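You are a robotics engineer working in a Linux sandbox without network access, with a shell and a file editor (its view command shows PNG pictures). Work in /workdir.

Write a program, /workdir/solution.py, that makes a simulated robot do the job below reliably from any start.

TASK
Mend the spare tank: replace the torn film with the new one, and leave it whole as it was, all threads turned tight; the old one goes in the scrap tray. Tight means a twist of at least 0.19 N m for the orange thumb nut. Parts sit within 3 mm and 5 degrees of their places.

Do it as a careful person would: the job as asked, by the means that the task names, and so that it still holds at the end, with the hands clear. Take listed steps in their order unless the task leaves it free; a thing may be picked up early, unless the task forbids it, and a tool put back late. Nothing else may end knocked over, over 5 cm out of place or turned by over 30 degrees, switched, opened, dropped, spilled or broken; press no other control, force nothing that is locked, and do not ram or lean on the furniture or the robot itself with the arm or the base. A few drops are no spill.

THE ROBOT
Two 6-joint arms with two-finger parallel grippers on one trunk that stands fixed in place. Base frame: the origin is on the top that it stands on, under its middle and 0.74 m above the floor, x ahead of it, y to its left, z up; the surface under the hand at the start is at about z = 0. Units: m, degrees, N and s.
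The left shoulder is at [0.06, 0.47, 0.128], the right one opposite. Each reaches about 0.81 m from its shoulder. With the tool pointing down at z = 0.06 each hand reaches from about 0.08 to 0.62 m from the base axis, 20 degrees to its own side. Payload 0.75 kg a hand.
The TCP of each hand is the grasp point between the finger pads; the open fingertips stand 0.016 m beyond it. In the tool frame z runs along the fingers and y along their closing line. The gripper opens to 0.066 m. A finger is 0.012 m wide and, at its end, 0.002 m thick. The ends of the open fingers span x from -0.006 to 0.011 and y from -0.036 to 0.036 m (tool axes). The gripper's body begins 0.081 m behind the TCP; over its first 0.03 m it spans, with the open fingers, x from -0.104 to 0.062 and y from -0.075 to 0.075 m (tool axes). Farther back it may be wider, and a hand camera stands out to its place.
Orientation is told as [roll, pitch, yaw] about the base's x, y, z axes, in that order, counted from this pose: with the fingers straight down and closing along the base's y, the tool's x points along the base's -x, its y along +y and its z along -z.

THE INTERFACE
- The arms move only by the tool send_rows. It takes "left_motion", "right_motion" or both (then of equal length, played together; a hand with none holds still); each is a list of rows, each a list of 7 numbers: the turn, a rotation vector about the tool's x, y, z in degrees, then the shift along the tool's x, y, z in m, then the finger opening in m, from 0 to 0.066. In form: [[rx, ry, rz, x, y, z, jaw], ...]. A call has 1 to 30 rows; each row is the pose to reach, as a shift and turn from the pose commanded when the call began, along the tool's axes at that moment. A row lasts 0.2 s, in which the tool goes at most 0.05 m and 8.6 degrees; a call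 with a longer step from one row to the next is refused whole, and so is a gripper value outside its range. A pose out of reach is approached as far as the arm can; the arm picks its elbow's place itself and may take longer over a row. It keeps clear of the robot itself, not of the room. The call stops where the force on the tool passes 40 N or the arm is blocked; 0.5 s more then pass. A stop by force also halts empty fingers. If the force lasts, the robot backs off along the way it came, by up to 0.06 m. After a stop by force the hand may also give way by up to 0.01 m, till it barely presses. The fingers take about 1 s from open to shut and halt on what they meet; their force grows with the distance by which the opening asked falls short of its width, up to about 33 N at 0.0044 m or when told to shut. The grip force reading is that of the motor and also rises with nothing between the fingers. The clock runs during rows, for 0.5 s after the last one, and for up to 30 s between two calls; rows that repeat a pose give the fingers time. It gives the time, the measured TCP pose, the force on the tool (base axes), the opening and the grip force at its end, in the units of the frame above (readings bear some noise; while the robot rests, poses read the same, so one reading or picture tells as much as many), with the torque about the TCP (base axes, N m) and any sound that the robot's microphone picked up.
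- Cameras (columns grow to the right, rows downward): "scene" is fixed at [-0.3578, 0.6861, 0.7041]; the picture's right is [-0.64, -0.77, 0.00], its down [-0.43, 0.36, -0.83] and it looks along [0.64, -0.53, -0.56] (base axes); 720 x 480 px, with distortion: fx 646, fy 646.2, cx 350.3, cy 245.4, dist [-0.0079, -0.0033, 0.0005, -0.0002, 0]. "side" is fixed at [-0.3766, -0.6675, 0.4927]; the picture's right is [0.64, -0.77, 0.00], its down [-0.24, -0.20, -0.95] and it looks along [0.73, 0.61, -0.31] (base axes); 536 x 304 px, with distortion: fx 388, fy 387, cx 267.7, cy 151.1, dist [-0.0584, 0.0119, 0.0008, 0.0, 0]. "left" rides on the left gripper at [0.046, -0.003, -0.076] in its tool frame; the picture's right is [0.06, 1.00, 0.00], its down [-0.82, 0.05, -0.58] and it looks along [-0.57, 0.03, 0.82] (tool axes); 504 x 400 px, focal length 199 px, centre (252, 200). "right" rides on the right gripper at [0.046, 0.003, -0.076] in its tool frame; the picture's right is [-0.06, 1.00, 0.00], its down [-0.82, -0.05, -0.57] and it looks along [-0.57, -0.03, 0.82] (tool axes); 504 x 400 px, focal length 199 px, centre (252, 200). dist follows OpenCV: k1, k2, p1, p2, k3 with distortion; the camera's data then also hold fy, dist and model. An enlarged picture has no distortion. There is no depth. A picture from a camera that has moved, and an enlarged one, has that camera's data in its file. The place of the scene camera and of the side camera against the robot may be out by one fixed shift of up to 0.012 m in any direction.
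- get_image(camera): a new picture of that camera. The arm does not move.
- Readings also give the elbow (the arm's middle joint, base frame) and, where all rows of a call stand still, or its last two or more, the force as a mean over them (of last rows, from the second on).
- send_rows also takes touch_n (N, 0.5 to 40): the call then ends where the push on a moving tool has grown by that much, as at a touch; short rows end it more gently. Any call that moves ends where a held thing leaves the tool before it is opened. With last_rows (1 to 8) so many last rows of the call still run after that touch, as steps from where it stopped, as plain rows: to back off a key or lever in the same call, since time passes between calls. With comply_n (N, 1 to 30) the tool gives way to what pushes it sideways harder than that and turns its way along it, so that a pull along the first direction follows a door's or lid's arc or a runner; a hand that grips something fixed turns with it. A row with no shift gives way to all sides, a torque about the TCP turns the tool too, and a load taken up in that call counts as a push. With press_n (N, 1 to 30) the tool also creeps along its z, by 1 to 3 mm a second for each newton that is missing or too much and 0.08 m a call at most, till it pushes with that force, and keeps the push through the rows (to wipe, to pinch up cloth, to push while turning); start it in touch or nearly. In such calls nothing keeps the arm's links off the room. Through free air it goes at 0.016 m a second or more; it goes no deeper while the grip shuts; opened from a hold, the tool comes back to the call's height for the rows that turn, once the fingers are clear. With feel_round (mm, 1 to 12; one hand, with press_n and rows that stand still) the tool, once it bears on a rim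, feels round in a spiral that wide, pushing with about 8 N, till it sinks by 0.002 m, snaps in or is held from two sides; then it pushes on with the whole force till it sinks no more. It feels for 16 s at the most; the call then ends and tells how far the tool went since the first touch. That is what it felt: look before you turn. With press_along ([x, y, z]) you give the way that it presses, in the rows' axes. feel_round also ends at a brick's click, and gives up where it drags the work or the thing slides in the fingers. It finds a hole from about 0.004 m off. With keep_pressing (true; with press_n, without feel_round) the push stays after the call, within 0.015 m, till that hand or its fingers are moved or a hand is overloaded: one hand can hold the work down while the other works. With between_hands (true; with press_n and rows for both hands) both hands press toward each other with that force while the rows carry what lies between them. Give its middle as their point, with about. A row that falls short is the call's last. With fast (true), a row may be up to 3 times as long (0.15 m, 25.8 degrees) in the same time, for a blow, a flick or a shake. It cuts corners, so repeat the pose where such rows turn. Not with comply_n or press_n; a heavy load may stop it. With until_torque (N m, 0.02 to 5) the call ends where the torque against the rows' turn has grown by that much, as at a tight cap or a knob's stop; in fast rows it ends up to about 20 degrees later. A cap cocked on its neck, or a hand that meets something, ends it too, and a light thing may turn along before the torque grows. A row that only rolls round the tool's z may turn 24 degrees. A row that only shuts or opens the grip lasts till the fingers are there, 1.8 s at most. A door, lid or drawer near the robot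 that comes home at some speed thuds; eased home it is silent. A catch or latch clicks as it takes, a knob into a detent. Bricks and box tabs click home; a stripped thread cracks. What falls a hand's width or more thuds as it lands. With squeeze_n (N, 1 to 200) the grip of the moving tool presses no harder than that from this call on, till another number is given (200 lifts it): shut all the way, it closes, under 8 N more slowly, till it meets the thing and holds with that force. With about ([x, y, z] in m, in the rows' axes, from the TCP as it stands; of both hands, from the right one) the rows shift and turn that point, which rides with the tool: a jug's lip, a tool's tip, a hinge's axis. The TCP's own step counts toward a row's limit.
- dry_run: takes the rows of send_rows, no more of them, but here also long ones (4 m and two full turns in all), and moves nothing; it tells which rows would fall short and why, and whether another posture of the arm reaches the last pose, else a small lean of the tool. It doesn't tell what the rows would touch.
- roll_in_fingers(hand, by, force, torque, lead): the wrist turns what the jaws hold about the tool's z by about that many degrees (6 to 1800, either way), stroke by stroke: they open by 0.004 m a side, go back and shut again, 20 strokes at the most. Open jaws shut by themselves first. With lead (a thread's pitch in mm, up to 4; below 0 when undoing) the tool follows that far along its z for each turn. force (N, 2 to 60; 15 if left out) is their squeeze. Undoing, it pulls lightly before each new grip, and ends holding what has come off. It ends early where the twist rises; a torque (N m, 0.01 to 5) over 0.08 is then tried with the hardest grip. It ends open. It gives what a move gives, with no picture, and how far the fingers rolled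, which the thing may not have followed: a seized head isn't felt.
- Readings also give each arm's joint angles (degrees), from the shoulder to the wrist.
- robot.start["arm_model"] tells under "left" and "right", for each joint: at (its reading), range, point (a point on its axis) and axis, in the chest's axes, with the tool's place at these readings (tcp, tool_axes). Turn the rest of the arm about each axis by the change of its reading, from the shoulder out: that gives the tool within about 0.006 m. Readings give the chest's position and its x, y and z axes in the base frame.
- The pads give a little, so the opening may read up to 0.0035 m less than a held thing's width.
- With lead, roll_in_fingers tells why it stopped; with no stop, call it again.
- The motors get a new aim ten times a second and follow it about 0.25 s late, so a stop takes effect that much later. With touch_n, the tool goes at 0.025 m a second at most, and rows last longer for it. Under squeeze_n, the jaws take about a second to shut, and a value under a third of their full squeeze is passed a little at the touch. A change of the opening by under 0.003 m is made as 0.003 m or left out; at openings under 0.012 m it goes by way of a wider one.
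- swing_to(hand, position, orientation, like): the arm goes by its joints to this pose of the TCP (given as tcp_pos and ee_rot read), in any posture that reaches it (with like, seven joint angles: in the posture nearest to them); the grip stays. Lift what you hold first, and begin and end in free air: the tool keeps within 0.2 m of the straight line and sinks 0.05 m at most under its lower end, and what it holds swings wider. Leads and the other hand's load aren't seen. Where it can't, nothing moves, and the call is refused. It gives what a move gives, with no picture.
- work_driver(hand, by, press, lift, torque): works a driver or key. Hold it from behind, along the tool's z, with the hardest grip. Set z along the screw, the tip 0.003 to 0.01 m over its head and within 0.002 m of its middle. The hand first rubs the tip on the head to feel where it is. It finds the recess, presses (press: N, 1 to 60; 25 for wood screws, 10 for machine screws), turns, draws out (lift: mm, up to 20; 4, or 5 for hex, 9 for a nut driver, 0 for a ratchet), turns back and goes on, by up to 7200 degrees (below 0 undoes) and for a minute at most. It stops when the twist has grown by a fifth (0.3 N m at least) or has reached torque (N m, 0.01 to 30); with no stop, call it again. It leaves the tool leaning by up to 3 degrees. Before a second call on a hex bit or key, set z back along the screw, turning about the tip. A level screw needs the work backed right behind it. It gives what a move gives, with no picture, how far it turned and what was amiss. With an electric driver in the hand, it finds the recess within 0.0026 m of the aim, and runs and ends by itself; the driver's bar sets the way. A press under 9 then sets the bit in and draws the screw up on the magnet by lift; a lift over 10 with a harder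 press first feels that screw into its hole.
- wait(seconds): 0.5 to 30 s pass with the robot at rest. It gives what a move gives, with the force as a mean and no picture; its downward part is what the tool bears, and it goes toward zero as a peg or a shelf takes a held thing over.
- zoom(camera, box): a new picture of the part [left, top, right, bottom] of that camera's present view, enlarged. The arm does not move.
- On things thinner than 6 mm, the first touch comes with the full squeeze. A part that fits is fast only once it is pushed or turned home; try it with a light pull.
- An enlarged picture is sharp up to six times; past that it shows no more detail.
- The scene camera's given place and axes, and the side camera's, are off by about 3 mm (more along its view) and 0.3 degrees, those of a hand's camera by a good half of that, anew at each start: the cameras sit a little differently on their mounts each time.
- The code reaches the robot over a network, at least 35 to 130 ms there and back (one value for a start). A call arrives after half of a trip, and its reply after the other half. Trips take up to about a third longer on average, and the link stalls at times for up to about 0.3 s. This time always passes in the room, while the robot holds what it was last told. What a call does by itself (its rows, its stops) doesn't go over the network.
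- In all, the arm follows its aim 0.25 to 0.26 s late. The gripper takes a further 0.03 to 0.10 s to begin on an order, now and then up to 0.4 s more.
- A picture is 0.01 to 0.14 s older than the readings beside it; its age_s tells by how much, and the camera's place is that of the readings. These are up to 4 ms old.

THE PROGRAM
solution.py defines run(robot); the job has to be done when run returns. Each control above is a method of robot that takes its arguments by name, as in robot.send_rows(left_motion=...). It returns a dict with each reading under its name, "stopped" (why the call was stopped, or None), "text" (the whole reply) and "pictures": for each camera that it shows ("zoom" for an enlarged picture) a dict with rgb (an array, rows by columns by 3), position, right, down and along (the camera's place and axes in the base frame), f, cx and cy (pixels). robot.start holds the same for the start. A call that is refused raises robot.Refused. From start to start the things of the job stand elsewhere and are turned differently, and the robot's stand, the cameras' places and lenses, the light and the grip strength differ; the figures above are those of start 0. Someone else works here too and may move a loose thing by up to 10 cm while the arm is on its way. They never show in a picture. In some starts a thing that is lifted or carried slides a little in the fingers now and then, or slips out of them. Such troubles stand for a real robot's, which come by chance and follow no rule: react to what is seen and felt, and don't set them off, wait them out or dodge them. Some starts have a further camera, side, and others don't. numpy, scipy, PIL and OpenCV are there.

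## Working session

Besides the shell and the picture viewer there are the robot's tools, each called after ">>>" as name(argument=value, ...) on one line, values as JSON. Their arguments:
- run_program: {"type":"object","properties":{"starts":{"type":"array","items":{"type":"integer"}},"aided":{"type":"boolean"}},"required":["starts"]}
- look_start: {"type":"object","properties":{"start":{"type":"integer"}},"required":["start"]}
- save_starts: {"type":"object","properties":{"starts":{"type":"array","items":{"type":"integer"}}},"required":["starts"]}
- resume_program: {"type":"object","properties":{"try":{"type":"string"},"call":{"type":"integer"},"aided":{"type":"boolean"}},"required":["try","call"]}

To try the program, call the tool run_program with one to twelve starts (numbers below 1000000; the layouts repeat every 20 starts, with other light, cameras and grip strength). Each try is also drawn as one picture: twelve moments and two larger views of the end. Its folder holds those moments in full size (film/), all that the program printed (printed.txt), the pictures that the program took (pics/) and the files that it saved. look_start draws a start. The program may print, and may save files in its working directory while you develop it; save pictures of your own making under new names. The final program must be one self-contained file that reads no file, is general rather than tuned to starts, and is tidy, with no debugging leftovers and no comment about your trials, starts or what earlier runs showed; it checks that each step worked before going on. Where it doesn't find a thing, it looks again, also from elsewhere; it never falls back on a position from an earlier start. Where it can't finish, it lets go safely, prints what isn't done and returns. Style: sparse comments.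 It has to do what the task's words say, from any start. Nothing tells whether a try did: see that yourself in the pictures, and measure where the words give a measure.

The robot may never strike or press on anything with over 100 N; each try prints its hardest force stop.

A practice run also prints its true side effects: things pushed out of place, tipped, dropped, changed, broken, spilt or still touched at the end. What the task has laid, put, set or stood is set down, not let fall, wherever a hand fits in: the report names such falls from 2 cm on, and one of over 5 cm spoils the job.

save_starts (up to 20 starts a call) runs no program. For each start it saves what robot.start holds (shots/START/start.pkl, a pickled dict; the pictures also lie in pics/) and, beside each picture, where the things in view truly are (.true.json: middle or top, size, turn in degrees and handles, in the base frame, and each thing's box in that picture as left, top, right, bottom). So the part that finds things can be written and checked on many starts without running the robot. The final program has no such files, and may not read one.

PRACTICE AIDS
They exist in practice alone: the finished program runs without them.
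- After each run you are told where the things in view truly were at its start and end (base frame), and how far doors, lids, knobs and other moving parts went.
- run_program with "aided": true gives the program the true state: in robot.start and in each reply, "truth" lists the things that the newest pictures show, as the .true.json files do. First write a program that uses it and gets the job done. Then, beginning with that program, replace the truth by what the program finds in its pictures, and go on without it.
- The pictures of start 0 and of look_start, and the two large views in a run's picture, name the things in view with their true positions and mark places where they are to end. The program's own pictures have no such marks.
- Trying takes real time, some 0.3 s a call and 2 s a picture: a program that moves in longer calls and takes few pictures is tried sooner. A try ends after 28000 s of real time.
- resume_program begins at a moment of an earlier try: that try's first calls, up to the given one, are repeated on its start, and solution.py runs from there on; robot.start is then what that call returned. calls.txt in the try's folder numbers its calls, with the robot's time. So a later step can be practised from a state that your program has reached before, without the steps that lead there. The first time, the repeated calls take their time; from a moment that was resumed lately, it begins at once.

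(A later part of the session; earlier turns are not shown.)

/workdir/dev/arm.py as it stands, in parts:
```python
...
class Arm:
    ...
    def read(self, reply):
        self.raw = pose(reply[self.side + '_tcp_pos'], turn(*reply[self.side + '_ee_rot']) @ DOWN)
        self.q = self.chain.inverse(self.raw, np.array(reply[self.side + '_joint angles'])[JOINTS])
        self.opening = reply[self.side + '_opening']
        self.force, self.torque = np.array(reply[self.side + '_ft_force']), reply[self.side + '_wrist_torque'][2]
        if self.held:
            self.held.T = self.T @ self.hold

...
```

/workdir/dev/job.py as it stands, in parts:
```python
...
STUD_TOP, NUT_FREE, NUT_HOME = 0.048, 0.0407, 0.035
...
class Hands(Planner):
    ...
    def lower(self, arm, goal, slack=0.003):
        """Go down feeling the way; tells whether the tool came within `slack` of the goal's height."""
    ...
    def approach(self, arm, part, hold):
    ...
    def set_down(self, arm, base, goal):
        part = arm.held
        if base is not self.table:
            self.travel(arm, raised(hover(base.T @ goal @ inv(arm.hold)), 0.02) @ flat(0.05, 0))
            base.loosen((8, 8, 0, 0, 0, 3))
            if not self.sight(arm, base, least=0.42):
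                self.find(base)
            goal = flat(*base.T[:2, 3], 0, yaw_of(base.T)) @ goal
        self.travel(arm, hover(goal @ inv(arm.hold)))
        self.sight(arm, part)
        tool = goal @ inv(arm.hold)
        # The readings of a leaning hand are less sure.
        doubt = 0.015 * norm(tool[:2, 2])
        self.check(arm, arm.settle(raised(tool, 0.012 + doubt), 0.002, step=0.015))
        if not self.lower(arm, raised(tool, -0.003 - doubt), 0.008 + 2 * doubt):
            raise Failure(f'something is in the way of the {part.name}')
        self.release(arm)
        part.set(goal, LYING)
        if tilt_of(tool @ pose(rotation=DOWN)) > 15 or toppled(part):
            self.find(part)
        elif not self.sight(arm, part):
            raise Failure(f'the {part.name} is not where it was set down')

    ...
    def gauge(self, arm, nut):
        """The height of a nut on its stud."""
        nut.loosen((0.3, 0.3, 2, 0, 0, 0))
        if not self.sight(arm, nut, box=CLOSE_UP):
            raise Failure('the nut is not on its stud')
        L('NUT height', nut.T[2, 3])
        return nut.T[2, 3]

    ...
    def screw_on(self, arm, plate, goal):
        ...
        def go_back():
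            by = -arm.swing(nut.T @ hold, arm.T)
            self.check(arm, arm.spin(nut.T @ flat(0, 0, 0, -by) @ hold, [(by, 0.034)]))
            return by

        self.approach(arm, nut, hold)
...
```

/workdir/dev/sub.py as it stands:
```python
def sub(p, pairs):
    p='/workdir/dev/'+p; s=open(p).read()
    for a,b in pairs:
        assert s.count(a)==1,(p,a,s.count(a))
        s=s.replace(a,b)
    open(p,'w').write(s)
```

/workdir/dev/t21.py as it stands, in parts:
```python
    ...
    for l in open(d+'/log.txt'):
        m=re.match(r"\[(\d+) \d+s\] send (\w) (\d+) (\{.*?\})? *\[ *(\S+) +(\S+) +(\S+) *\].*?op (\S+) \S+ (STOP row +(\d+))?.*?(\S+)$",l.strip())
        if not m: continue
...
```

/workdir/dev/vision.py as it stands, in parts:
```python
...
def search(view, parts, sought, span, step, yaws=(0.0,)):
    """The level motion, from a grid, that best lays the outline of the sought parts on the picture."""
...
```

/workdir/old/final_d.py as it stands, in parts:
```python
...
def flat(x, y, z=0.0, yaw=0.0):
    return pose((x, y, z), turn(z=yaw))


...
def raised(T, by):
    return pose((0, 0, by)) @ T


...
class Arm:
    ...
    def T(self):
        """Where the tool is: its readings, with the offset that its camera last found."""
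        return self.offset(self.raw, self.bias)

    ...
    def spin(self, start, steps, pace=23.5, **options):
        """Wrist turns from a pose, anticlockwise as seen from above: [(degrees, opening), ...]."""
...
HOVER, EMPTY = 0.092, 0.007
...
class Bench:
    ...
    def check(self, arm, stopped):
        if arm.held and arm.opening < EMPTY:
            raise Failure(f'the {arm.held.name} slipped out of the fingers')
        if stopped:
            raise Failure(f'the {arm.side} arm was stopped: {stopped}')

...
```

```bash
cd /workdir; cat > dev/t42.py <<'EOF'
import glob,re,numpy as np,collections
rows=[];ends=collections.Counter(); left=0
for f in sorted(glob.glob('runs/*/log.txt')):
    L=open(f).read().split('\n'); seq=[]; last=None
    for l in L:
        if 'spin<screw_on' in l and 'until_torque' in l:
            m=re.search(r'send [lr] (\d+)',l); s=re.search(r'STOP row (\d+)',l); tz=re.search(r'Tz (\S+)',l)
            last=[int(m.group(1)), s and int(s.group(1)), float(tz.group(1)), 'left the' in l or 'measured' in l and 'op 0.' in l, None]; seq.append(last)
        elif 'NUT height' in l and last: last[4]=float(l.split()[-1])*1000
        elif 'TWISTS' in l:
            rows.append((f.split('/')[1],seq)); seq=[]; last=None
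        elif 'CARRY' in l: 
            if seq: rows.append((f.split('/')[1]+'!',seq))
            seq=[]; last=None
print(len(rows))
h=np.array([s[-1][4] for n,s in rows if s and not n.endswith('!') and s[-1][4]]); print('height at tighten',np.percentile(h,[0,1,10,50,90,99,100]).round(2))
print('strokes',collections.Counter(len(s) for n,s in rows))
for n,s in rows:
    early=[k for k,x in enumerate(s[:-1]) if x[1]]
    if early or n.endswith('!'): print(n,[(k,s[k][0],s[k][1],s[k][2],s[k][4] and round(s[k][4],1)) for k in early+[len(s)-1]])
EOF
python3 dev/t42.py | cut -c1-220 | head -90
```

```text
223
height at tighten [33.4  33.78 34.3  34.72 35.78 36.25 36.48]
strokes Counter({9: 67, 10: 48, 2: 33, 1: 31, 11: 13, 3: 7, 13: 5, 12: 5, 4: 3, 21: 2, 14: 2, 25: 1, 7: 1, 17: 1, 29: 1, 5: 1, 22: 1, 6: 1})
023_start106 [(4, 5, 3, 0.01, 40.0), (24, 10, 3, -0.07, 35.2)]
023_start108 [(4, 12, 3, -0.04, 38.0), (8, 28, 4, -0.04, 35.9)]
023_start110 [(0, 12, 4, -0.06, 40.3), (4, 12, 12, -0.05, 37.5), (9, 28, 25, -0.2, 34.4)]
023_start111 [(4, 12, 12, -0.05, 36.9), (9, 28, 4, -0.21, 33.9)]
023_start75 [(4, 12, 6, -0.06, 37.6), (5, 12, 4, -0.06, 37.6), (6, 12, 5, -0.02, 37.3), (7, 12, 4, -0.05, 37.2), (12, 28, 4, -0.03, 34.4)]
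023_start92 [(4, 12, 4, -0.06, 38.0), (9, 28, 25, -0.18, 34.7)]
024_start112 [(4, 12, 3, -0.08, 38.0), (10, 28, 4, -0.25, 35.2)]
024_start112 [(0, 12, 4, -0.07, 40.4), (4, 12, 4, -0.07, 38.1), (5, 12, 4, -0.08, 38.0), (6, 12, 9, -0.04, 37.5), (7, 12, 3, -0.05, 37.5), (12, 28, 3, -0.07, 34.8)]
024_start112 [(4, 12, 3, -0.04, 38.3), (8, 12, 3, -0.03, 36.6), (11, 28, 4, -0.18, 35.2)]
024_start113 [(4, 12, 3, -0.08, 37.9), (8, 12, 3, -0.06, 36.2)]
024_start113 [(4, 12, 8, -0.06, 38.0), (8, 28, 4, -0.09, 35.9)]
024_start113 [(0, 12, 5, -0.02, 40.4), (9, 28, 27, -0.15, 34.6)]
024_start113 [(0, 12, 10, -0.06, 40.7), (1, 12, 5, -0.07, 39.8), (8, 28, 3, -0.1, 36.0)]
024_start114 [(0, 12, 10, 0.01, 40.4), (4, 12, 12, 0.01, 38.3), (5, 12, 6, -0.04, 38.0), (8, 12, 9, -0.06, 36.3)]
024_start114 [(0, 12, 4, 0.0, 40.5), (8, 28, 3, -0.05, 35.9)]
024_start114 [(4, 12, 4, -0.06, 37.5), (8, 12, 3, -0.02, 36.1)]
024_start115 [(4, 12, 8, -0.06, 37.5), (8, 28, 3, -0.07, 35.6)]
024_start115 [(0, 12, 9, -0.01, 40.2), (1, 12, 8, -0.05, 39.7), (4, 12, 8, -0.03, 38.0), (8, 12, 7, -0.02, 35.9)]
024_start116 [(4, 12, 3, -0.04, 37.9), (10, 28, 4, -0.2, 34.5)]
024_start116 [(4, 12, 12, -0.03, 37.2), (5, 12, 6, -0.07, 37.4), (9, 28, 20, -0.21, 34.4)]
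024_start116 [(4, 12, 11, -0.01, 37.3), (5, 12, 4, -0.02, 37.1), (8, 28, 3, -0.04, 35.8)]
024_start116 [(0, 12, 9, -0.07, 40.4), (9, 28, 20, -0.2, 34.6)]
024_start117 [(4, 12, 3, -0.05, 38.0), (5, 12, 6, 0.01, 37.9), (10, 28, 22, -0.17, 35.0)]
024_start117 [(4, 12, 3, -0.06, 37.9), (9, 28, 28, -0.17, 35.1)]
024_start117 [(4, 12, 3, -0.04, 38.2), (8, 28, 3, -0.07, 35.7)]
024_start118 [(4, 12, 3, -0.07, 38.0), (8, 28, 8, -0.07, 35.5)]
024_start118 [(0, 12, 11, -0.08, 40.1), (1, 12, 3, -0.07, 40.0), (2, 12, 6, -0.04, 39.6), (4, 12, 4, -0.04, 39.0), (5, 12, 4, -0.04, 38.9), (12, 28, 4, -0.05, 35.6)]
024_start119 [(4, 12, 6, -0.05, 37.5), (5, 12, 3, -0.05, 37.6), (8, 28, 3, -0.07, 35.8)]
024_start119 [(4, 12, 4, -0.07, 37.9), (8, 28, 3, -0.08, 35.8)]
024_start119 [(4, 12, 3, -0.06, 37.2), (8, 28, 3, -0.09, 35.4)]
024_start120 [(4, 12, 12, -0.02, 37.1), (9, 28, 10, -0.16, 34.4)]
024_start120 [(4, 12, 12, -0.07, 37.0), (9, 28, 4, -0.16, 34.4)]
024_start120 [(4, 12, 3, -0.05, 38.3), (10, 28, 4, -0.16, 35.0)]
024_start121 [(4, 12, 10, -0.09, 37.3), (5, 12, 11, -0.03, 36.7), (6, 12, 12, 0.03, 36.0)]
024_start121 [(0, 12, 11, -0.04, 40.5), (1, 12, 3, -0.1, 40.5), (10, 28, 7, -0.18, 35.3)]
024_start121 [(0, 12, 5, -0.05, 40.3), (4, 12, 3, -0.04, 37.5), (8, 28, 3, -0.05, 36.1)]
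024_start122 [(0, 12, 6, -0.06, 40.3), (1, 12, 4, -0.06, 40.1), (2, 12, 4, -0.07, 40.0), (4, 12, 9, -0.12, 39.0), (11, 28, 26, -0.19, 34.6)]
024_start122 [(4, 12, 4, -0.04, 37.5), (9, 28, 24, -0.16, 33.9)]
024_start122 [(0, 12, 4, -0.07, 40.9), (4, 12, 4, -0.05, 38.5), (10, 28, 28, -0.2, 34.5)]
024_start123 [(4, 9, 4, -0.01, 40.3), (5, 9, 9, -0.03, 40.2), (6, 9, 5, -0.03, 40.2), (13, 9, 9, -0.22, 36.8), (14, 9, 4, -0.36, 36.7), (16, 9, 7, -0.02, 35.6)]
024_start123 [(4, 12, 3, -0.06, 37.8), (8, 12, 3, -0.01, 35.7)]
029_start208 [(0, 12, 12, -0.02, 39.9), (8, 28, 3, -0.07, 35.5)]
029_start208 [(4, 5, 4, -0.07, 39.7), (12, 5, 4, -0.06, 38.1), (16, 5, 4, -0.06, 37.1), (20, 5, 3, -0.04, 36.7), (28, 11, 6, -0.11, 34.7)]
029_start208 [(0, 12, 4, -0.05, 40.5), (10, 28, 4, -0.25, 34.5)]
029_start209 [(4, 12, 3, -0.02, 37.7), (8, 28, 10, -0.04, 35.5)]
029_start209 [(8, 5, 5, -0.06, 38.4), (20, 5, 4, -0.06, 35.7)]
029_start209 [(4, 12, 3, -0.06, 37.8), (10, 28, 6, -0.2, 34.8)]
029_start300 [(4, 12, 3, -0.05, 37.8), (9, 28, 28, -0.16, 34.5)]
029_start300 [(4, 12, 8, -0.08, 37.5), (5, 12, 9, -0.07, 37.2), (9, 28, 24, -0.17, 34.5)]
029_start300 [(0, 12, 5, -0.04, 40.5), (1, 12, 8, -0.07, 40.2), (2, 12, 10, -0.1, 39.3), (4, 12, 8, -0.01, 38.4), (11, 28, 7, -0.2, 34.7)]
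029_start301 [(0, 12, 6, -0.06, 40.7), (9, 28, 27, -0.19, 34.9)]
029_start303 [(4, 12, 4, -0.05, 37.6), (8, 28, 4, -0.04, 35.4)]
029_start303 [(0, 10, 7, -0.05, 40.3), (8, 10, 3, -0.09, 36.9), (13, 23, 3, -0.25, 34.7)]
029_start303 [(0, 10, 7, 0.0, 40.2), (1, 10, 6, -0.04, 40.4), (2, 10, 4, -0.01, 40.5), (8, 10, 3, 0.03, 37.7), (12, 10, 3, -0.03, 36.0)]
029_start303 [(4, 12, 12, -0.09, 37.4), (8, 28, 3, -0.06, 35.8)]
029_start316 [(4, 12, 3, -0.07, 37.7), (8, 28, 3, -0.07, 35.7)]
029_start316 [(4, 12, 4, -0.08, 37.7), (8, 28, 3, -0.05, 35.4)]
029_start316 [(0, 12, 4, -0.04, 40.5), (8, 28, 5, -0.06, 35.5)]
029_start317 [(4, 12, 11, -0.02, 36.7), (8, 28, 3, -0.04, 35.1)]
029_start317 [(4, 12, 3, -0.08, 38.1), (8, 12, 3, -0.03, 36.0)]
029_start317 [(4, 12, 4, -0.11, 38.8), (8, 12, 4, -0.03, 37.3), (10, 12, 12, -0.2, 35.8)]
029_start318 [(0, 12, 4, -0.02, 40.5), (9, 28, 28, -0.19, 34.4)]
029_start319 [(4, 12, 3, -0.06, 37.6), (8, 28, 4, -0.05, 35.5)]
029_start319 [(0, 12, 11, -0.06, 40.0), (4, 12, 4, -0.04, 37.8), (8, 28, 10, -0.03, 35.3)]
029_start5324 [(4, 12, 9, -0.08, 37.6), (9, 28, 15, -0.15, 34.8)]
029_start5324 [(8, 9, 9, -0.04, 36.9), (11, 9, 9, -0.21, 35.4)]
029_start5324 [(4, 9, 8, -0.07, 37.9), (8, 9, 4, -0.06, 36.2)]
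029_start5324 [(4, 12, 3, -0.02, 37.7), (8, 28, 3, -0.04, 35.6)]
029_start7326 [(0, 12, 5, -0.07, 40.3), (9, 28, 28, -0.16, 33.8)]
029_start7326 [(0, 12, 5, -0.07, 40.8), (4, 12, 8, -0.06, 38.1), (8, 12, 4, -0.07, 36.2)]
030_start1320 [(0, 12, 12, -0.02, 39.9), (9, 28, 12, -0.22, 34.4)]
030_start1320 [(4, 12, 3, -0.05, 38.4), (8, 12, 4, -0.04, 36.0)]
030_start2321 [(4, 12, 3, -0.02, 37.8), (9, 28, 28, -0.18, 34.6)]
030_start2321 [(0, 12, 4, -0.05, 40.6), (1, 12, 4, -0.05, 40.5), (4, 12, 3, -0.06, 39.2), (8, 12, 4, -0.04, 37.0), (12, 28, 24, -0.4, 34.6)]
030_start302 [(0, 12, 4, -0.06, 40.6), (4, 12, 4, -0.08, 38.4), (10, 28, 26, -0.15, 34.5)]
030_start302 [(0, 12, 4, -0.04, 40.5), (8, 28, 5, -0.07, 35.7)]
030_start302 [(4, 12, 4, -0.02, 37.9), (8, 28, 4, -0.08, 35.5)]
030_start305 [(4, 12, 4, -0.08, 39.0), (9, 12, 12, -0.23, 35.7)]
030_start305 [(4, 7, 3, -0.03, 39.5), (5, 7, 3, -0.05, 39.3), (12, 7, 6, -0.06, 38.3), (21, 7, 3, -0.36, 36.5)]
030_start305 [(0, 12, 4, -0.07, 40.3), (4, 12, 3, -0.06, 38.3), (10, 28, 26, -0.18, 34.5)]
030_start305 [(0, 12, 4, -0.03, 40.7), (9, 28, 28, -0.22, 34.6)]
030_start310 [(4, 12, 4, -0.07, 37.8), (9, 28, 26, -0.22, 34.5)]
030_start310 [(4, 12, 3, -0.04, 38.6), (8, 12, 3, -0.06, 36.6), (10, 28, 28, -0.22, 35.3)]
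030_start311 [(4, 12, 3, -0.03, 37.7), (9, 28, 28, -0.17, 34.5)]
030_start311 [(4, 12, 4, -0.05, 38.5), (5, 12, 6, -0.05, 38.2), (8, 12, 12, 0.0, 36.2)]
030_start312 [(0, 12, 11, -0.07, 40.1), (1, 12, 5, -0.08, 39.7), (8, 28, 5, -0.06, 35.5)]
030_start312 [(4, 12, 12, -0.09, 36.8), (8, 28, 14, -0.05, 34.5)]
```

```bash
cd /workdir; cat > solution.py <<'EOF'
def run(robot):
    s = robot.start
    print(s['stopped'], s['left_wrist_torque'], s['left_opening'], s['left_tcp_pos'], s['left_ee_rot'])
EOF
python3 - <<'EOF'
import re,glob,numpy as np
exec(open('/workdir/dev/t42.py').read().split('print(len(rows))')[0])
a=np.array([(-x[2],x[4]) for n,s in rows for x in s if x[1] and x[4]])
for lo,hi in((33,35.5),(35.5,36.5),(36.5,37),(37,38),(38,39),(39,42)):
    t=a[(a[:,1]>=lo)&(a[:,1]<hi),0]; print(lo,hi,len(t),np.percentile(t,[0,10,50,90,99,100]).round(2), (t>0.14).sum())
EOF
```

```text
33 35.5 176 [0.   0.06 0.18 0.22 0.29 0.4 ] 131
35.5 36.5 47 [-0.03  0.02  0.06  0.09  0.3   0.36] 4
36.5 37 14 [0.02 0.03 0.05 0.18 0.34 0.36] 2
37 38 55 [-0.03  0.02  0.06  0.08  0.09  0.09] 0
38 39 32 [-0.01  0.04  0.05  0.08  0.1   0.11] 0
39 42 58 [-0.01  0.01  0.05  0.07  0.11  0.12] 0
```

>>> resume_program(try="039_start445", call=552)

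```text
start 445: the program ran to its end; ended at 1085 s after 0 calls; force stops 0; side effects: vr nut0 is still touched; picture: runs/041_start445/film.png
truly, at the start (base frame, m): new film middle [0.051, -0.244, 0.01], turned 167.0 degrees; red gasket middle [0.14, -0.04, 0.021], turned -90.0 degrees; black tank rim middle [0.14, -0.04, 0.025], turned -90.0 degrees; orange thumb nut middle [0.091, 0.036, 0.042], turned -90.0 degrees; orange thumb nut middle [0.091, -0.115, 0.042], turned -90.0 degrees; orange thumb nut middle [0.188, 0.036, 0.042], turned -90.0 degrees; orange thumb nut middle [0.188, -0.115, 0.042], turned -90.0 degrees; torn film middle [0.14, -0.04, 0.018], turned -90.0 degrees; scrap top [0.265, 0.33, 0.004], turned -90.0 degrees; leaflet middle [0.401, -0.053, 0.133], turned -93.0 degrees; steel bottom plate middle [0.14, -0.04, 0.024], turned -90.0 degrees; wooden rest middle [0.25, -0.38, 0.004], turned -90.0 degrees; scrap tray middle [0.265, 0.33, 0.015], turned -90.0 degrees
truly, at the end (base frame, m): new film middle [0.14, -0.039, 0.018], turned 90.0 degrees; red gasket middle [0.14, -0.04, 0.021], turned -89.0 degrees; black tank rim middle [0.141, -0.039, 0.025], turned -90.0 degrees; orange thumb nut middle [0.091, 0.036, 0.042], turned -167.0 degrees; orange thumb nut middle [0.226, -0.209, 0.008], turned -39.0 degrees; orange thumb nut middle [0.188, 0.036, 0.042], turned -123.0 degrees; orange thumb nut middle [-0.09, -0.122, 0.008], turned -89.0 degrees; torn film middle [0.269, 0.33, 0.014], turned -89.0 degrees; scrap top [0.265, 0.33, 0.004], turned -90.0 degrees; steel bottom plate middle [0.14, -0.04, 0.024], turned -90.0 degrees; wooden rest middle [0.25, -0.38, 0.004], turned -90.0 degrees; leaflet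 middle [0.401, -0.053, 0.133], turned -93.0 degrees; scrap tray middle [0.265, 0.33, 0.015], turned -90.0 degrees
stopped in row 4 (left hand): the torque grew by the amount asked; the commanded pose is now the measured one [0.08, 0.12, -0.25] 0.0252 [0.095, 0.0389, 0.0512] [-0.3, -2.0, 59.6]
```

```bash
cd /workdir; cp old/final_d.py solution.py; f=runs/034_start*/log.txt; f=$(ls $f | head -1); n=$(grep -n TWISTS $f | head -1 | cut -d: -f1); head -$n $f | grep -v "fit f\|TRUTH" | tail -16 | cut -c1-220; echo; f=runs/024_start123/log.txt; grep -v "fit f\|TRUTH" $f | grep -B1 -A12 "Tz -0.22.*spin<screw_on" | cut -c1-200 | head -30; grep -n "torque" dev/arm.py dev/job.py; grep -n "torque" old/final_d.py
```

```text
[558 1032s] send l 9 [80.9 79.3 61.1] [1.3 2.6 75.9] F [0.1 -0.5 0.1] Tz -0.01 op 33.6 0.0 spin<go_back
[559 1034s] send l 9 {'until_torque': 0.13} [81.2 78.8 60.8] [-3.1 -0.6 -49.2] F [0.3 0.2 1.8] Tz -0.22 op 25.2 32.8 STOP row 9 the torque grew by the amount asked; the commanded pose is now the measu
[560 1036s] send l 7 [81.1 78.5 60.8] [1.2 2.9 75.5] F [-0.1 0.4 0.3] Tz -0.02 op 33.9 0.0 spin<go_back
[561 1036s] NUT height 0.03684870335026777
[562 1038s] send l 9 {'until_torque': 0.13} [81.2 78.7 60.7] [0.4 3.1 59.7] F [0.6 -0.4 0.1] Tz -0.36 op 25.2 32.9 STOP row 4 the torque grew by the amount asked; the commanded pose is now the measure
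[563 1039s] send l 2 [81.4 79.9 60.8] [1.3 2.4 76.1] F [0.2 0.7 0.1] Tz 0.01 op 33.9 0.0 spin<go_back
[564 1039s] NUT height 0.036746287608036075
[565 1041s] send l 9 {'until_torque': 0.13} [82.8 82.2 60.6] [-1.6 -1.9 -100.8] F [0.1 3.2 5.0] Tz 0.74 op 25.2 33.7 spin<screw_on
[566 1044s] send l 9 [82.5 79.5 60. ] [1.3 2.6 76.1] F [-0.5 -1.0 -0.4] Tz -0.09 op 34.3 0.0 spin<go_back
[567 1044s] NUT height 0.035910915486982956
[568 1047s] send l 9 {'until_torque': 0.13} [63.2 85. 58.8] [-3.0 2.8 -39.3] F [-0.1 -0.7 -0.6] Tz -0.02 op 0.0 23.7 STOP row 7 the held thing left the tool; the commanded pose is now the measured one
[569 1049s] send l 6 [81.9 79.6 59.1] [1.9 3.0 75.3] F [0.0 0.0 -0.4] Tz -0.05 op 33.9 0.1 spin<go_back
[570 1049s] NUT height 0.03562539470893687
[571 1050s] send l 2 [82.7 79.6 59.2] [2.5 3.3 75.3] F [0.5 0.4 -0.1] Tz 0.23 op 25.9 33.0 spin<tighten
dev/arm.py:83:        self.force, self.torque = np.array(reply[self.side + '_ft_force']), reply[self.side + '_wrist_torque'][2]
dev/job.py:440:            twists.append(arm.torque)
dev/job.py:462:            snug = arm.spin(nut.T @ hold, [(-width, 0.0)], pace, until_torque=0.13)
682:        self.force, self.torque = np.array(reply[self.side + '_ft_force']), reply[self.side + '_wrist_torque'][2]
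1749:            twists.append(arm.torque)
1770:            snug = arm.spin(nut.T @ hold, [(-width, 0.0)], pace, until_torque=0.13)ls: cannot access 'runs/034_start*/log.txt': No such file or directory
```

```bash
cd /workdir; python3 - <<'EOF'
import re,glob,numpy as np
exec(open('/workdir/dev/t42.py').read().split('print(len(rows))')[0])
allr=[]
for f in sorted(glob.glob('runs/*/log.txt')):
    L=[l for l in open(f).read().split('\n') if 'fit f' not in l and 'TRUTH' not in l]
    for i,l in enumerate(L):
        if 'spin<screw_on' in l and 'until_torque' in l:
            tz=float(re.search(r'Tz (\S+)',l).group(1)); op=float(re.search(r'op (\S+)',l).group(1)); st='STOP' in l
            allr.append((tz,st,op))
            if (not st and abs(tz)>0.12) or op<10 or abs(tz)>0.33: print(f.split('/')[1],l[:14],tz,op,st,'|',[x.split('] ',1)[1][:22] for x in L[i+2:i+4]])
a=np.array(allr); print(len(a),'free strokes Tz',np.percentile(a[a[:,1]==0,0],[0,1,50,99,100]))
tw=[np.array(eval(l.split('TWISTS')[1].strip().replace(' ',','))) for f in glob.glob('runs/*/log.txt') for l in open(f) if 'TWISTS' in l]
print(len(tw),np.percentile([t.max() for t in tw],[0,5,20,50,95,100]), sum(np.convolve(t,(.5,.5)).max()<=.3 for t in tw))
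EOF
```

```text
024_start112 [529 1058s] se 0.18 25.5 False | ["send l 28 {'until_torq", 'send l 2 [242.5 86.1 5']
024_start116 [456 898s] sen 0.14 25.1 False | ["send l 28 {'until_torq", 'send l 2 [231.6 127.4 ']
024_start120 [599 1163s] se 0.15 25.1 False | ["send r 28 {'until_torq", 'send r 2 [193.2 -18.7 ']
024_start123 [481 907s] sen 0.19 25.2 False | ["send l 28 {'until_torq", 'send l 2 [182. 78.2 60']
024_start123 [562 1038s] se -0.36 25.2 True | ['NUT height 0.036746287', "send l 9 {'until_torqu"]
024_start123 [565 1041s] se 0.74 25.2 False | ['NUT height 0.035910915', "send l 9 {'until_torqu"]
024_start123 [568 1047s] se -0.02 0.0 True | ['NUT height 0.035625394', 'send l 2 [82.7 79.6 59']
029_start208 [771 1466s] se 0.18 25.1 False | ["send l 28 {'until_torq", 'send l 2 [187.4 36.5 5']
029_start300 [517 1016s] se 0.15 25.9 False | ["send l 28 {'until_torq", 'send l 2 [193.9 138.9 ']
029_start301 [534 996s] sen 0.13 25.8 False | ["send l 28 {'until_torq", 'send l 2 [197.1 93.6 5']
029_start301 [613 1141s] se 0.16 25.8 False | ["send r 28 {'until_torq", 'send r 2 [191.2 -65. 5']
029_start303 [640 1142s] se 0.3 25.2 False | ["send l 23 {'until_torq", 'send l 2 [82.4 78. 59.']
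029_start317 [482 891s] sen 0.16 25.2 False | ["send l 28 {'until_torq", 'send l 2 [341.5 143.5 ']
029_start319 [641 1176s] se 0.16 25.7 False | ["send r 28 {'until_torq", 'send r 2 [291. -67.9 5']
029_start7326 [555 1082s] se 0.13 25.1 False | ["send l 28 {'until_torq", 'send l 2 [185.6 135.4 ']
030_start1320 [533 1057s] se 0.18 25.4 False | ["send l 28 {'until_torq", 'send l 2 [195.5 137. 5']
030_start2321 [750 1444s] se -0.4 25.2 True | ['NUT height 0.034595201', 'send r 2 [287.1 -65.6 ']
030_start302 [491 1012s] se 0.21 25.2 False | ["send l 28 {'until_torq", 'send l 2 [143.5 188.9 ']
030_start305 [569 1072s] se 0.26 25.5 False | ["send l 7 {'until_torqu", 'send l 2 [94.5 40.9 51']
030_start305 [571 1076s] se -0.36 25.5 True | ['NUT height 0.036478102', 'send l 2 [95.5 40.4 51']
030_start310 [476 926s] sen 0.15 25.7 False | ["send l 28 {'until_torq", 'send l 2 [284.5 129.8 ']
030_start313 [531 1072s] se 0.69 24.6 False | ["send l 28 {'until_torq", 'send l 2 [242.2 193.6 ']
030_start313 [683 1370s] se 0.13 25.2 False | ["send l 28 {'until_torq", 'send l 2 [340.2 43. 57']
030_start314 [658 1234s] se 0.18 25.2 False | ["send r 28 {'until_torq", 'send r 2 [139.7 -6.1 5']
030_start315 [548 1031s] se 0.16 25.2 False | ["send l 28 {'until_torq", 'send l 2 [136.6 130.8 ']
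030_start315 [720 1350s] se 0.18 25.2 False | ["send r 28 {'until_torq", 'send r 2 [239.6 -15.8 ']
1662 free strokes Tz [-0.02  0.    0.06  0.16  0.74]
223 [0.07 0.08 0.1  0.37 0.43 0.47] 75
```

```bash
cd /workdir; f=runs/030_start313/log.txt; grep -v "fit f\|TRUTH" $f | grep -B6 -A9 "Tz 0.69.*spin<screw_on" | cut -c1-170;  f=runs/030_start2321/log.txt; grep -v "fit f\|TRUTH" $f | grep -B3 -A1 "Tz -0.4 .*spin<screw_on" | cut -c1-170; grep -il "crack" runs/*/log.txt runs/*/printed.txt | head
```

```text
[525 1040s] send l 12 [241.1 192.3 57.1] [2.7 1.3 65.8] F [0.1 1.1 -0.2] Tz -0.04 op 33.8 0.0 spin<go_back
[526 1051s] send l 28 {'until_torque': 0.13} [241.1 192. 56.4] [-0.1 -3.1 -172.5] F [0.1 -3.1 -0.3] Tz 0.11 op 25.8 33.2 spin<screw_on
[527 1054s] send l 12 [241.3 192.6 56.6] [2.7 1.2 65.9] F [-0.1 -0.2 -0.8] Tz -0.06 op 33.8 0.1 spin<go_back
[528 1062s] send l 28 {'until_torque': 0.13} [240.4 191.8 56. ] [-0.3 -3.0 -173.1] F [-0.9 0.6 0.1] Tz 0.04 op 25.8 33.1 spin<screw_on
[529 1065s] send l 12 [240.8 191.8 56. ] [2.7 1.4 65.6] F [0.3 -1.3 0.6] Tz -0.04 op 33.8 0.0 spin<go_back
[530 1065s] NUT height 0.03468250605827125
[531 1072s] send l 28 {'until_torque': 0.13} [248.1 193. 55.3] [0.2 -2.4 -170.4] F [6.3 -6.6 -1.9] Tz 0.69 op 24.6 33.0 spin<screw_on
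[532 1075s] send l 12 [242. 192.9 55.2] [2.8 1.2 66.0] F [-0.3 1.3 -0.6] Tz -0.03 op 34.4 0.1 spin<go_back
[533 1076s] send l 28 {'until_torque': 0.13} [242.5 193.5 55.4] [2.9 1.4 64.6] F [-0.6 0.7 3.0] Tz -0.32 op 25.6 32.2 STOP row 3 the torque grew by the amount asked; the 
[534 1077s] send l 2 [242.2 193.6 55.4] [2.7 0.9 67.1] F [1.1 -0.4 -0.5] Tz -0.04 op 33.6 0.1 spin<go_back
[535 1077s] NUT height 0.03400829451481518
[536 1079s] send l 2 [242. 193.3 55.5] [3.0 1.2 66.8] F [0.1 -0.8 -0.5] Tz 0.53 op 25.4 33.1 spin<tighten
[537 1080s] send l 2 [242.2 193.3 55.5] [2.9 1.5 63.0] F [-0.1 1.0 -0.4] Tz 0.44 op 25.6 33.0 tighten<screw_on
[538 1081s] send l 2 [242.3 193.3 55.5] [2.8 1.7 58.8] F [-0.4 0.4 0.0] Tz 0.41 op 25.8 32.9 tighten<screw_on
[538 1081s] TWISTS [0.44 0.41]
[539 1082s] send l 2 [242. 193.2 55.5] [2.7 1.5 57.9] F [-0.3 0.1 -0.2] Tz 0.05 op 33.8 0.1 grip<tighten
[747 1433s] send r 28 {'until_torque': 0.13} [288. -65.7 54.4] [1.5 -0.2 -58.7] F [0.9 1.9 0.7] Tz 0.07 op 25.2 32.9 spin<screw_on
[748 1436s] send r 12 [287.9 -65.6 54.4] [-0.7 1.3 180.0] F [0.2 0.6 0.1] Tz 0.0 op 34.2 0.1 spin<go_back
[749 1436s] NUT height 0.035156407106738306
[750 1444s] send r 28 {'until_torque': 0.13} [288.4 -65.3 54.2] [0.9 -1.3 -8.9] F [0.4 1.0 0.9] Tz -0.4 op 25.2 33.3 STOP row 24 the torque grew by the amount asked; the 
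[751 1446s] send r 10 [288.2 -65.9 53.7] [-0.6 1.4 -179.8] F [1.1 1.5 0.2] Tz -0.04 op 34.2 0.1 spin<go_back
```

```bash
cd /workdir/dev; python3 - <<'EOF'
exec(open('/workdir/dev/sub.py').read())
sub('job.py',[
("""            self.check(arm, arm.spin(nut.T @ flat(0, 0, 0, -by) @ hold, [(by, 0.034)]))
            return by
""","""            if arm.opening < EMPTY:
                self.approach(arm, nut, hold)
            else:
                self.check(arm, arm.spin(nut.T @ flat(0, 0, 0, -by) @ hold, [(by, 0.034)]))
            return by
"""),
("""            snug = arm.spin(nut.T @ hold, [(-width, 0.0)], pace, until_torque=0.13)
            nut.T[2, 3] = max(NUT_HOME, nut.T[2, 3] - max(0, go_back() - 12) / 360e3)
            if snug or stroke % 4 == 3:
                self.gauge(arm, nut)
            if snug and nut.T[2, 3] < NUT_HOME + 0.0015:
""","""            stopped = arm.spin(nut.T @ hold, [(-width, 0.0)], pace, until_torque=0.13)
            # The joints' friction can stop a stroke too, but with less twist than a snug nut.
            snug = abs(arm.torque) > 0.14
            nut.T[2, 3] = max(NUT_HOME, nut.T[2, 3] - max(0, go_back() - 12) / 360e3)
            if stopped or snug or stroke % 4 == 3:
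                self.gauge(arm, nut)
            if (stopped or snug) and nut.T[2, 3] < NUT_HOME + (0.003 if snug else 0.0015):
"""),
("""        if not self.lower(arm, raised(tool, -0.003 - doubt), 0.008 + 2 * doubt):
""","""        if not self.lower(arm, raised(tool, -0.003 - doubt), (0.014 if base is self.tray else 0.008) + 2 * doubt):
"""),
])
EOF
cd /workdir; python3 dev/final.py; diff old/final_d.py solution.py; awk 'length>120' solution.py | wc -l; grep -n "def stack" -B3 -A3 solution.py | head -5
```

```text
unused []
undefined set()
1838 lines; longest 120 ; over 120: 0 ; over 130: 0
1533c1533
<         if not self.lower(arm, raised(tool, -0.003 - doubt), 0.008 + 2 * doubt):
---
>         if not self.lower(arm, raised(tool, -0.003 - doubt), (0.014 if base is self.tray else 0.008) + 2 * doubt):
1764c1764,1767
<             self.check(arm, arm.spin(nut.T @ flat(0, 0, 0, -by) @ hold, [(by, 0.034)]))
---
>             if arm.opening < EMPTY:
>                 self.approach(arm, nut, hold)
>             else:
>                 self.check(arm, arm.spin(nut.T @ flat(0, 0, 0, -by) @ hold, [(by, 0.034)]))
1770c1773,1775
<             snug = arm.spin(nut.T @ hold, [(-width, 0.0)], pace, until_torque=0.13)
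---
>             stopped = arm.spin(nut.T @ hold, [(-width, 0.0)], pace, until_torque=0.13)
>             # The joints' friction can stop a stroke too, but with less twist than a snug nut.
>             snug = abs(arm.torque) > 0.14
1772c1777
<             if snug or stroke % 4 == 3:
---
>             if stopped or snug or stroke % 4 == 3:
1774c1779
<             if snug and nut.T[2, 3] < NUT_HOME + 0.0015:
---
>             if (stopped or snug) and nut.T[2, 3] < NUT_HOME + (0.003 if snug else 0.0015):
0
1810-            self.bring(nut, self.table, None, self.set_down, [self.nearest(nut.T)])
1811-        self.reserved.clear()
1812-
1813:    def stack(self, layer, height):
1814-        self.bring(layer, self.plate, flat(0, 0, height), self.slip_on)
```

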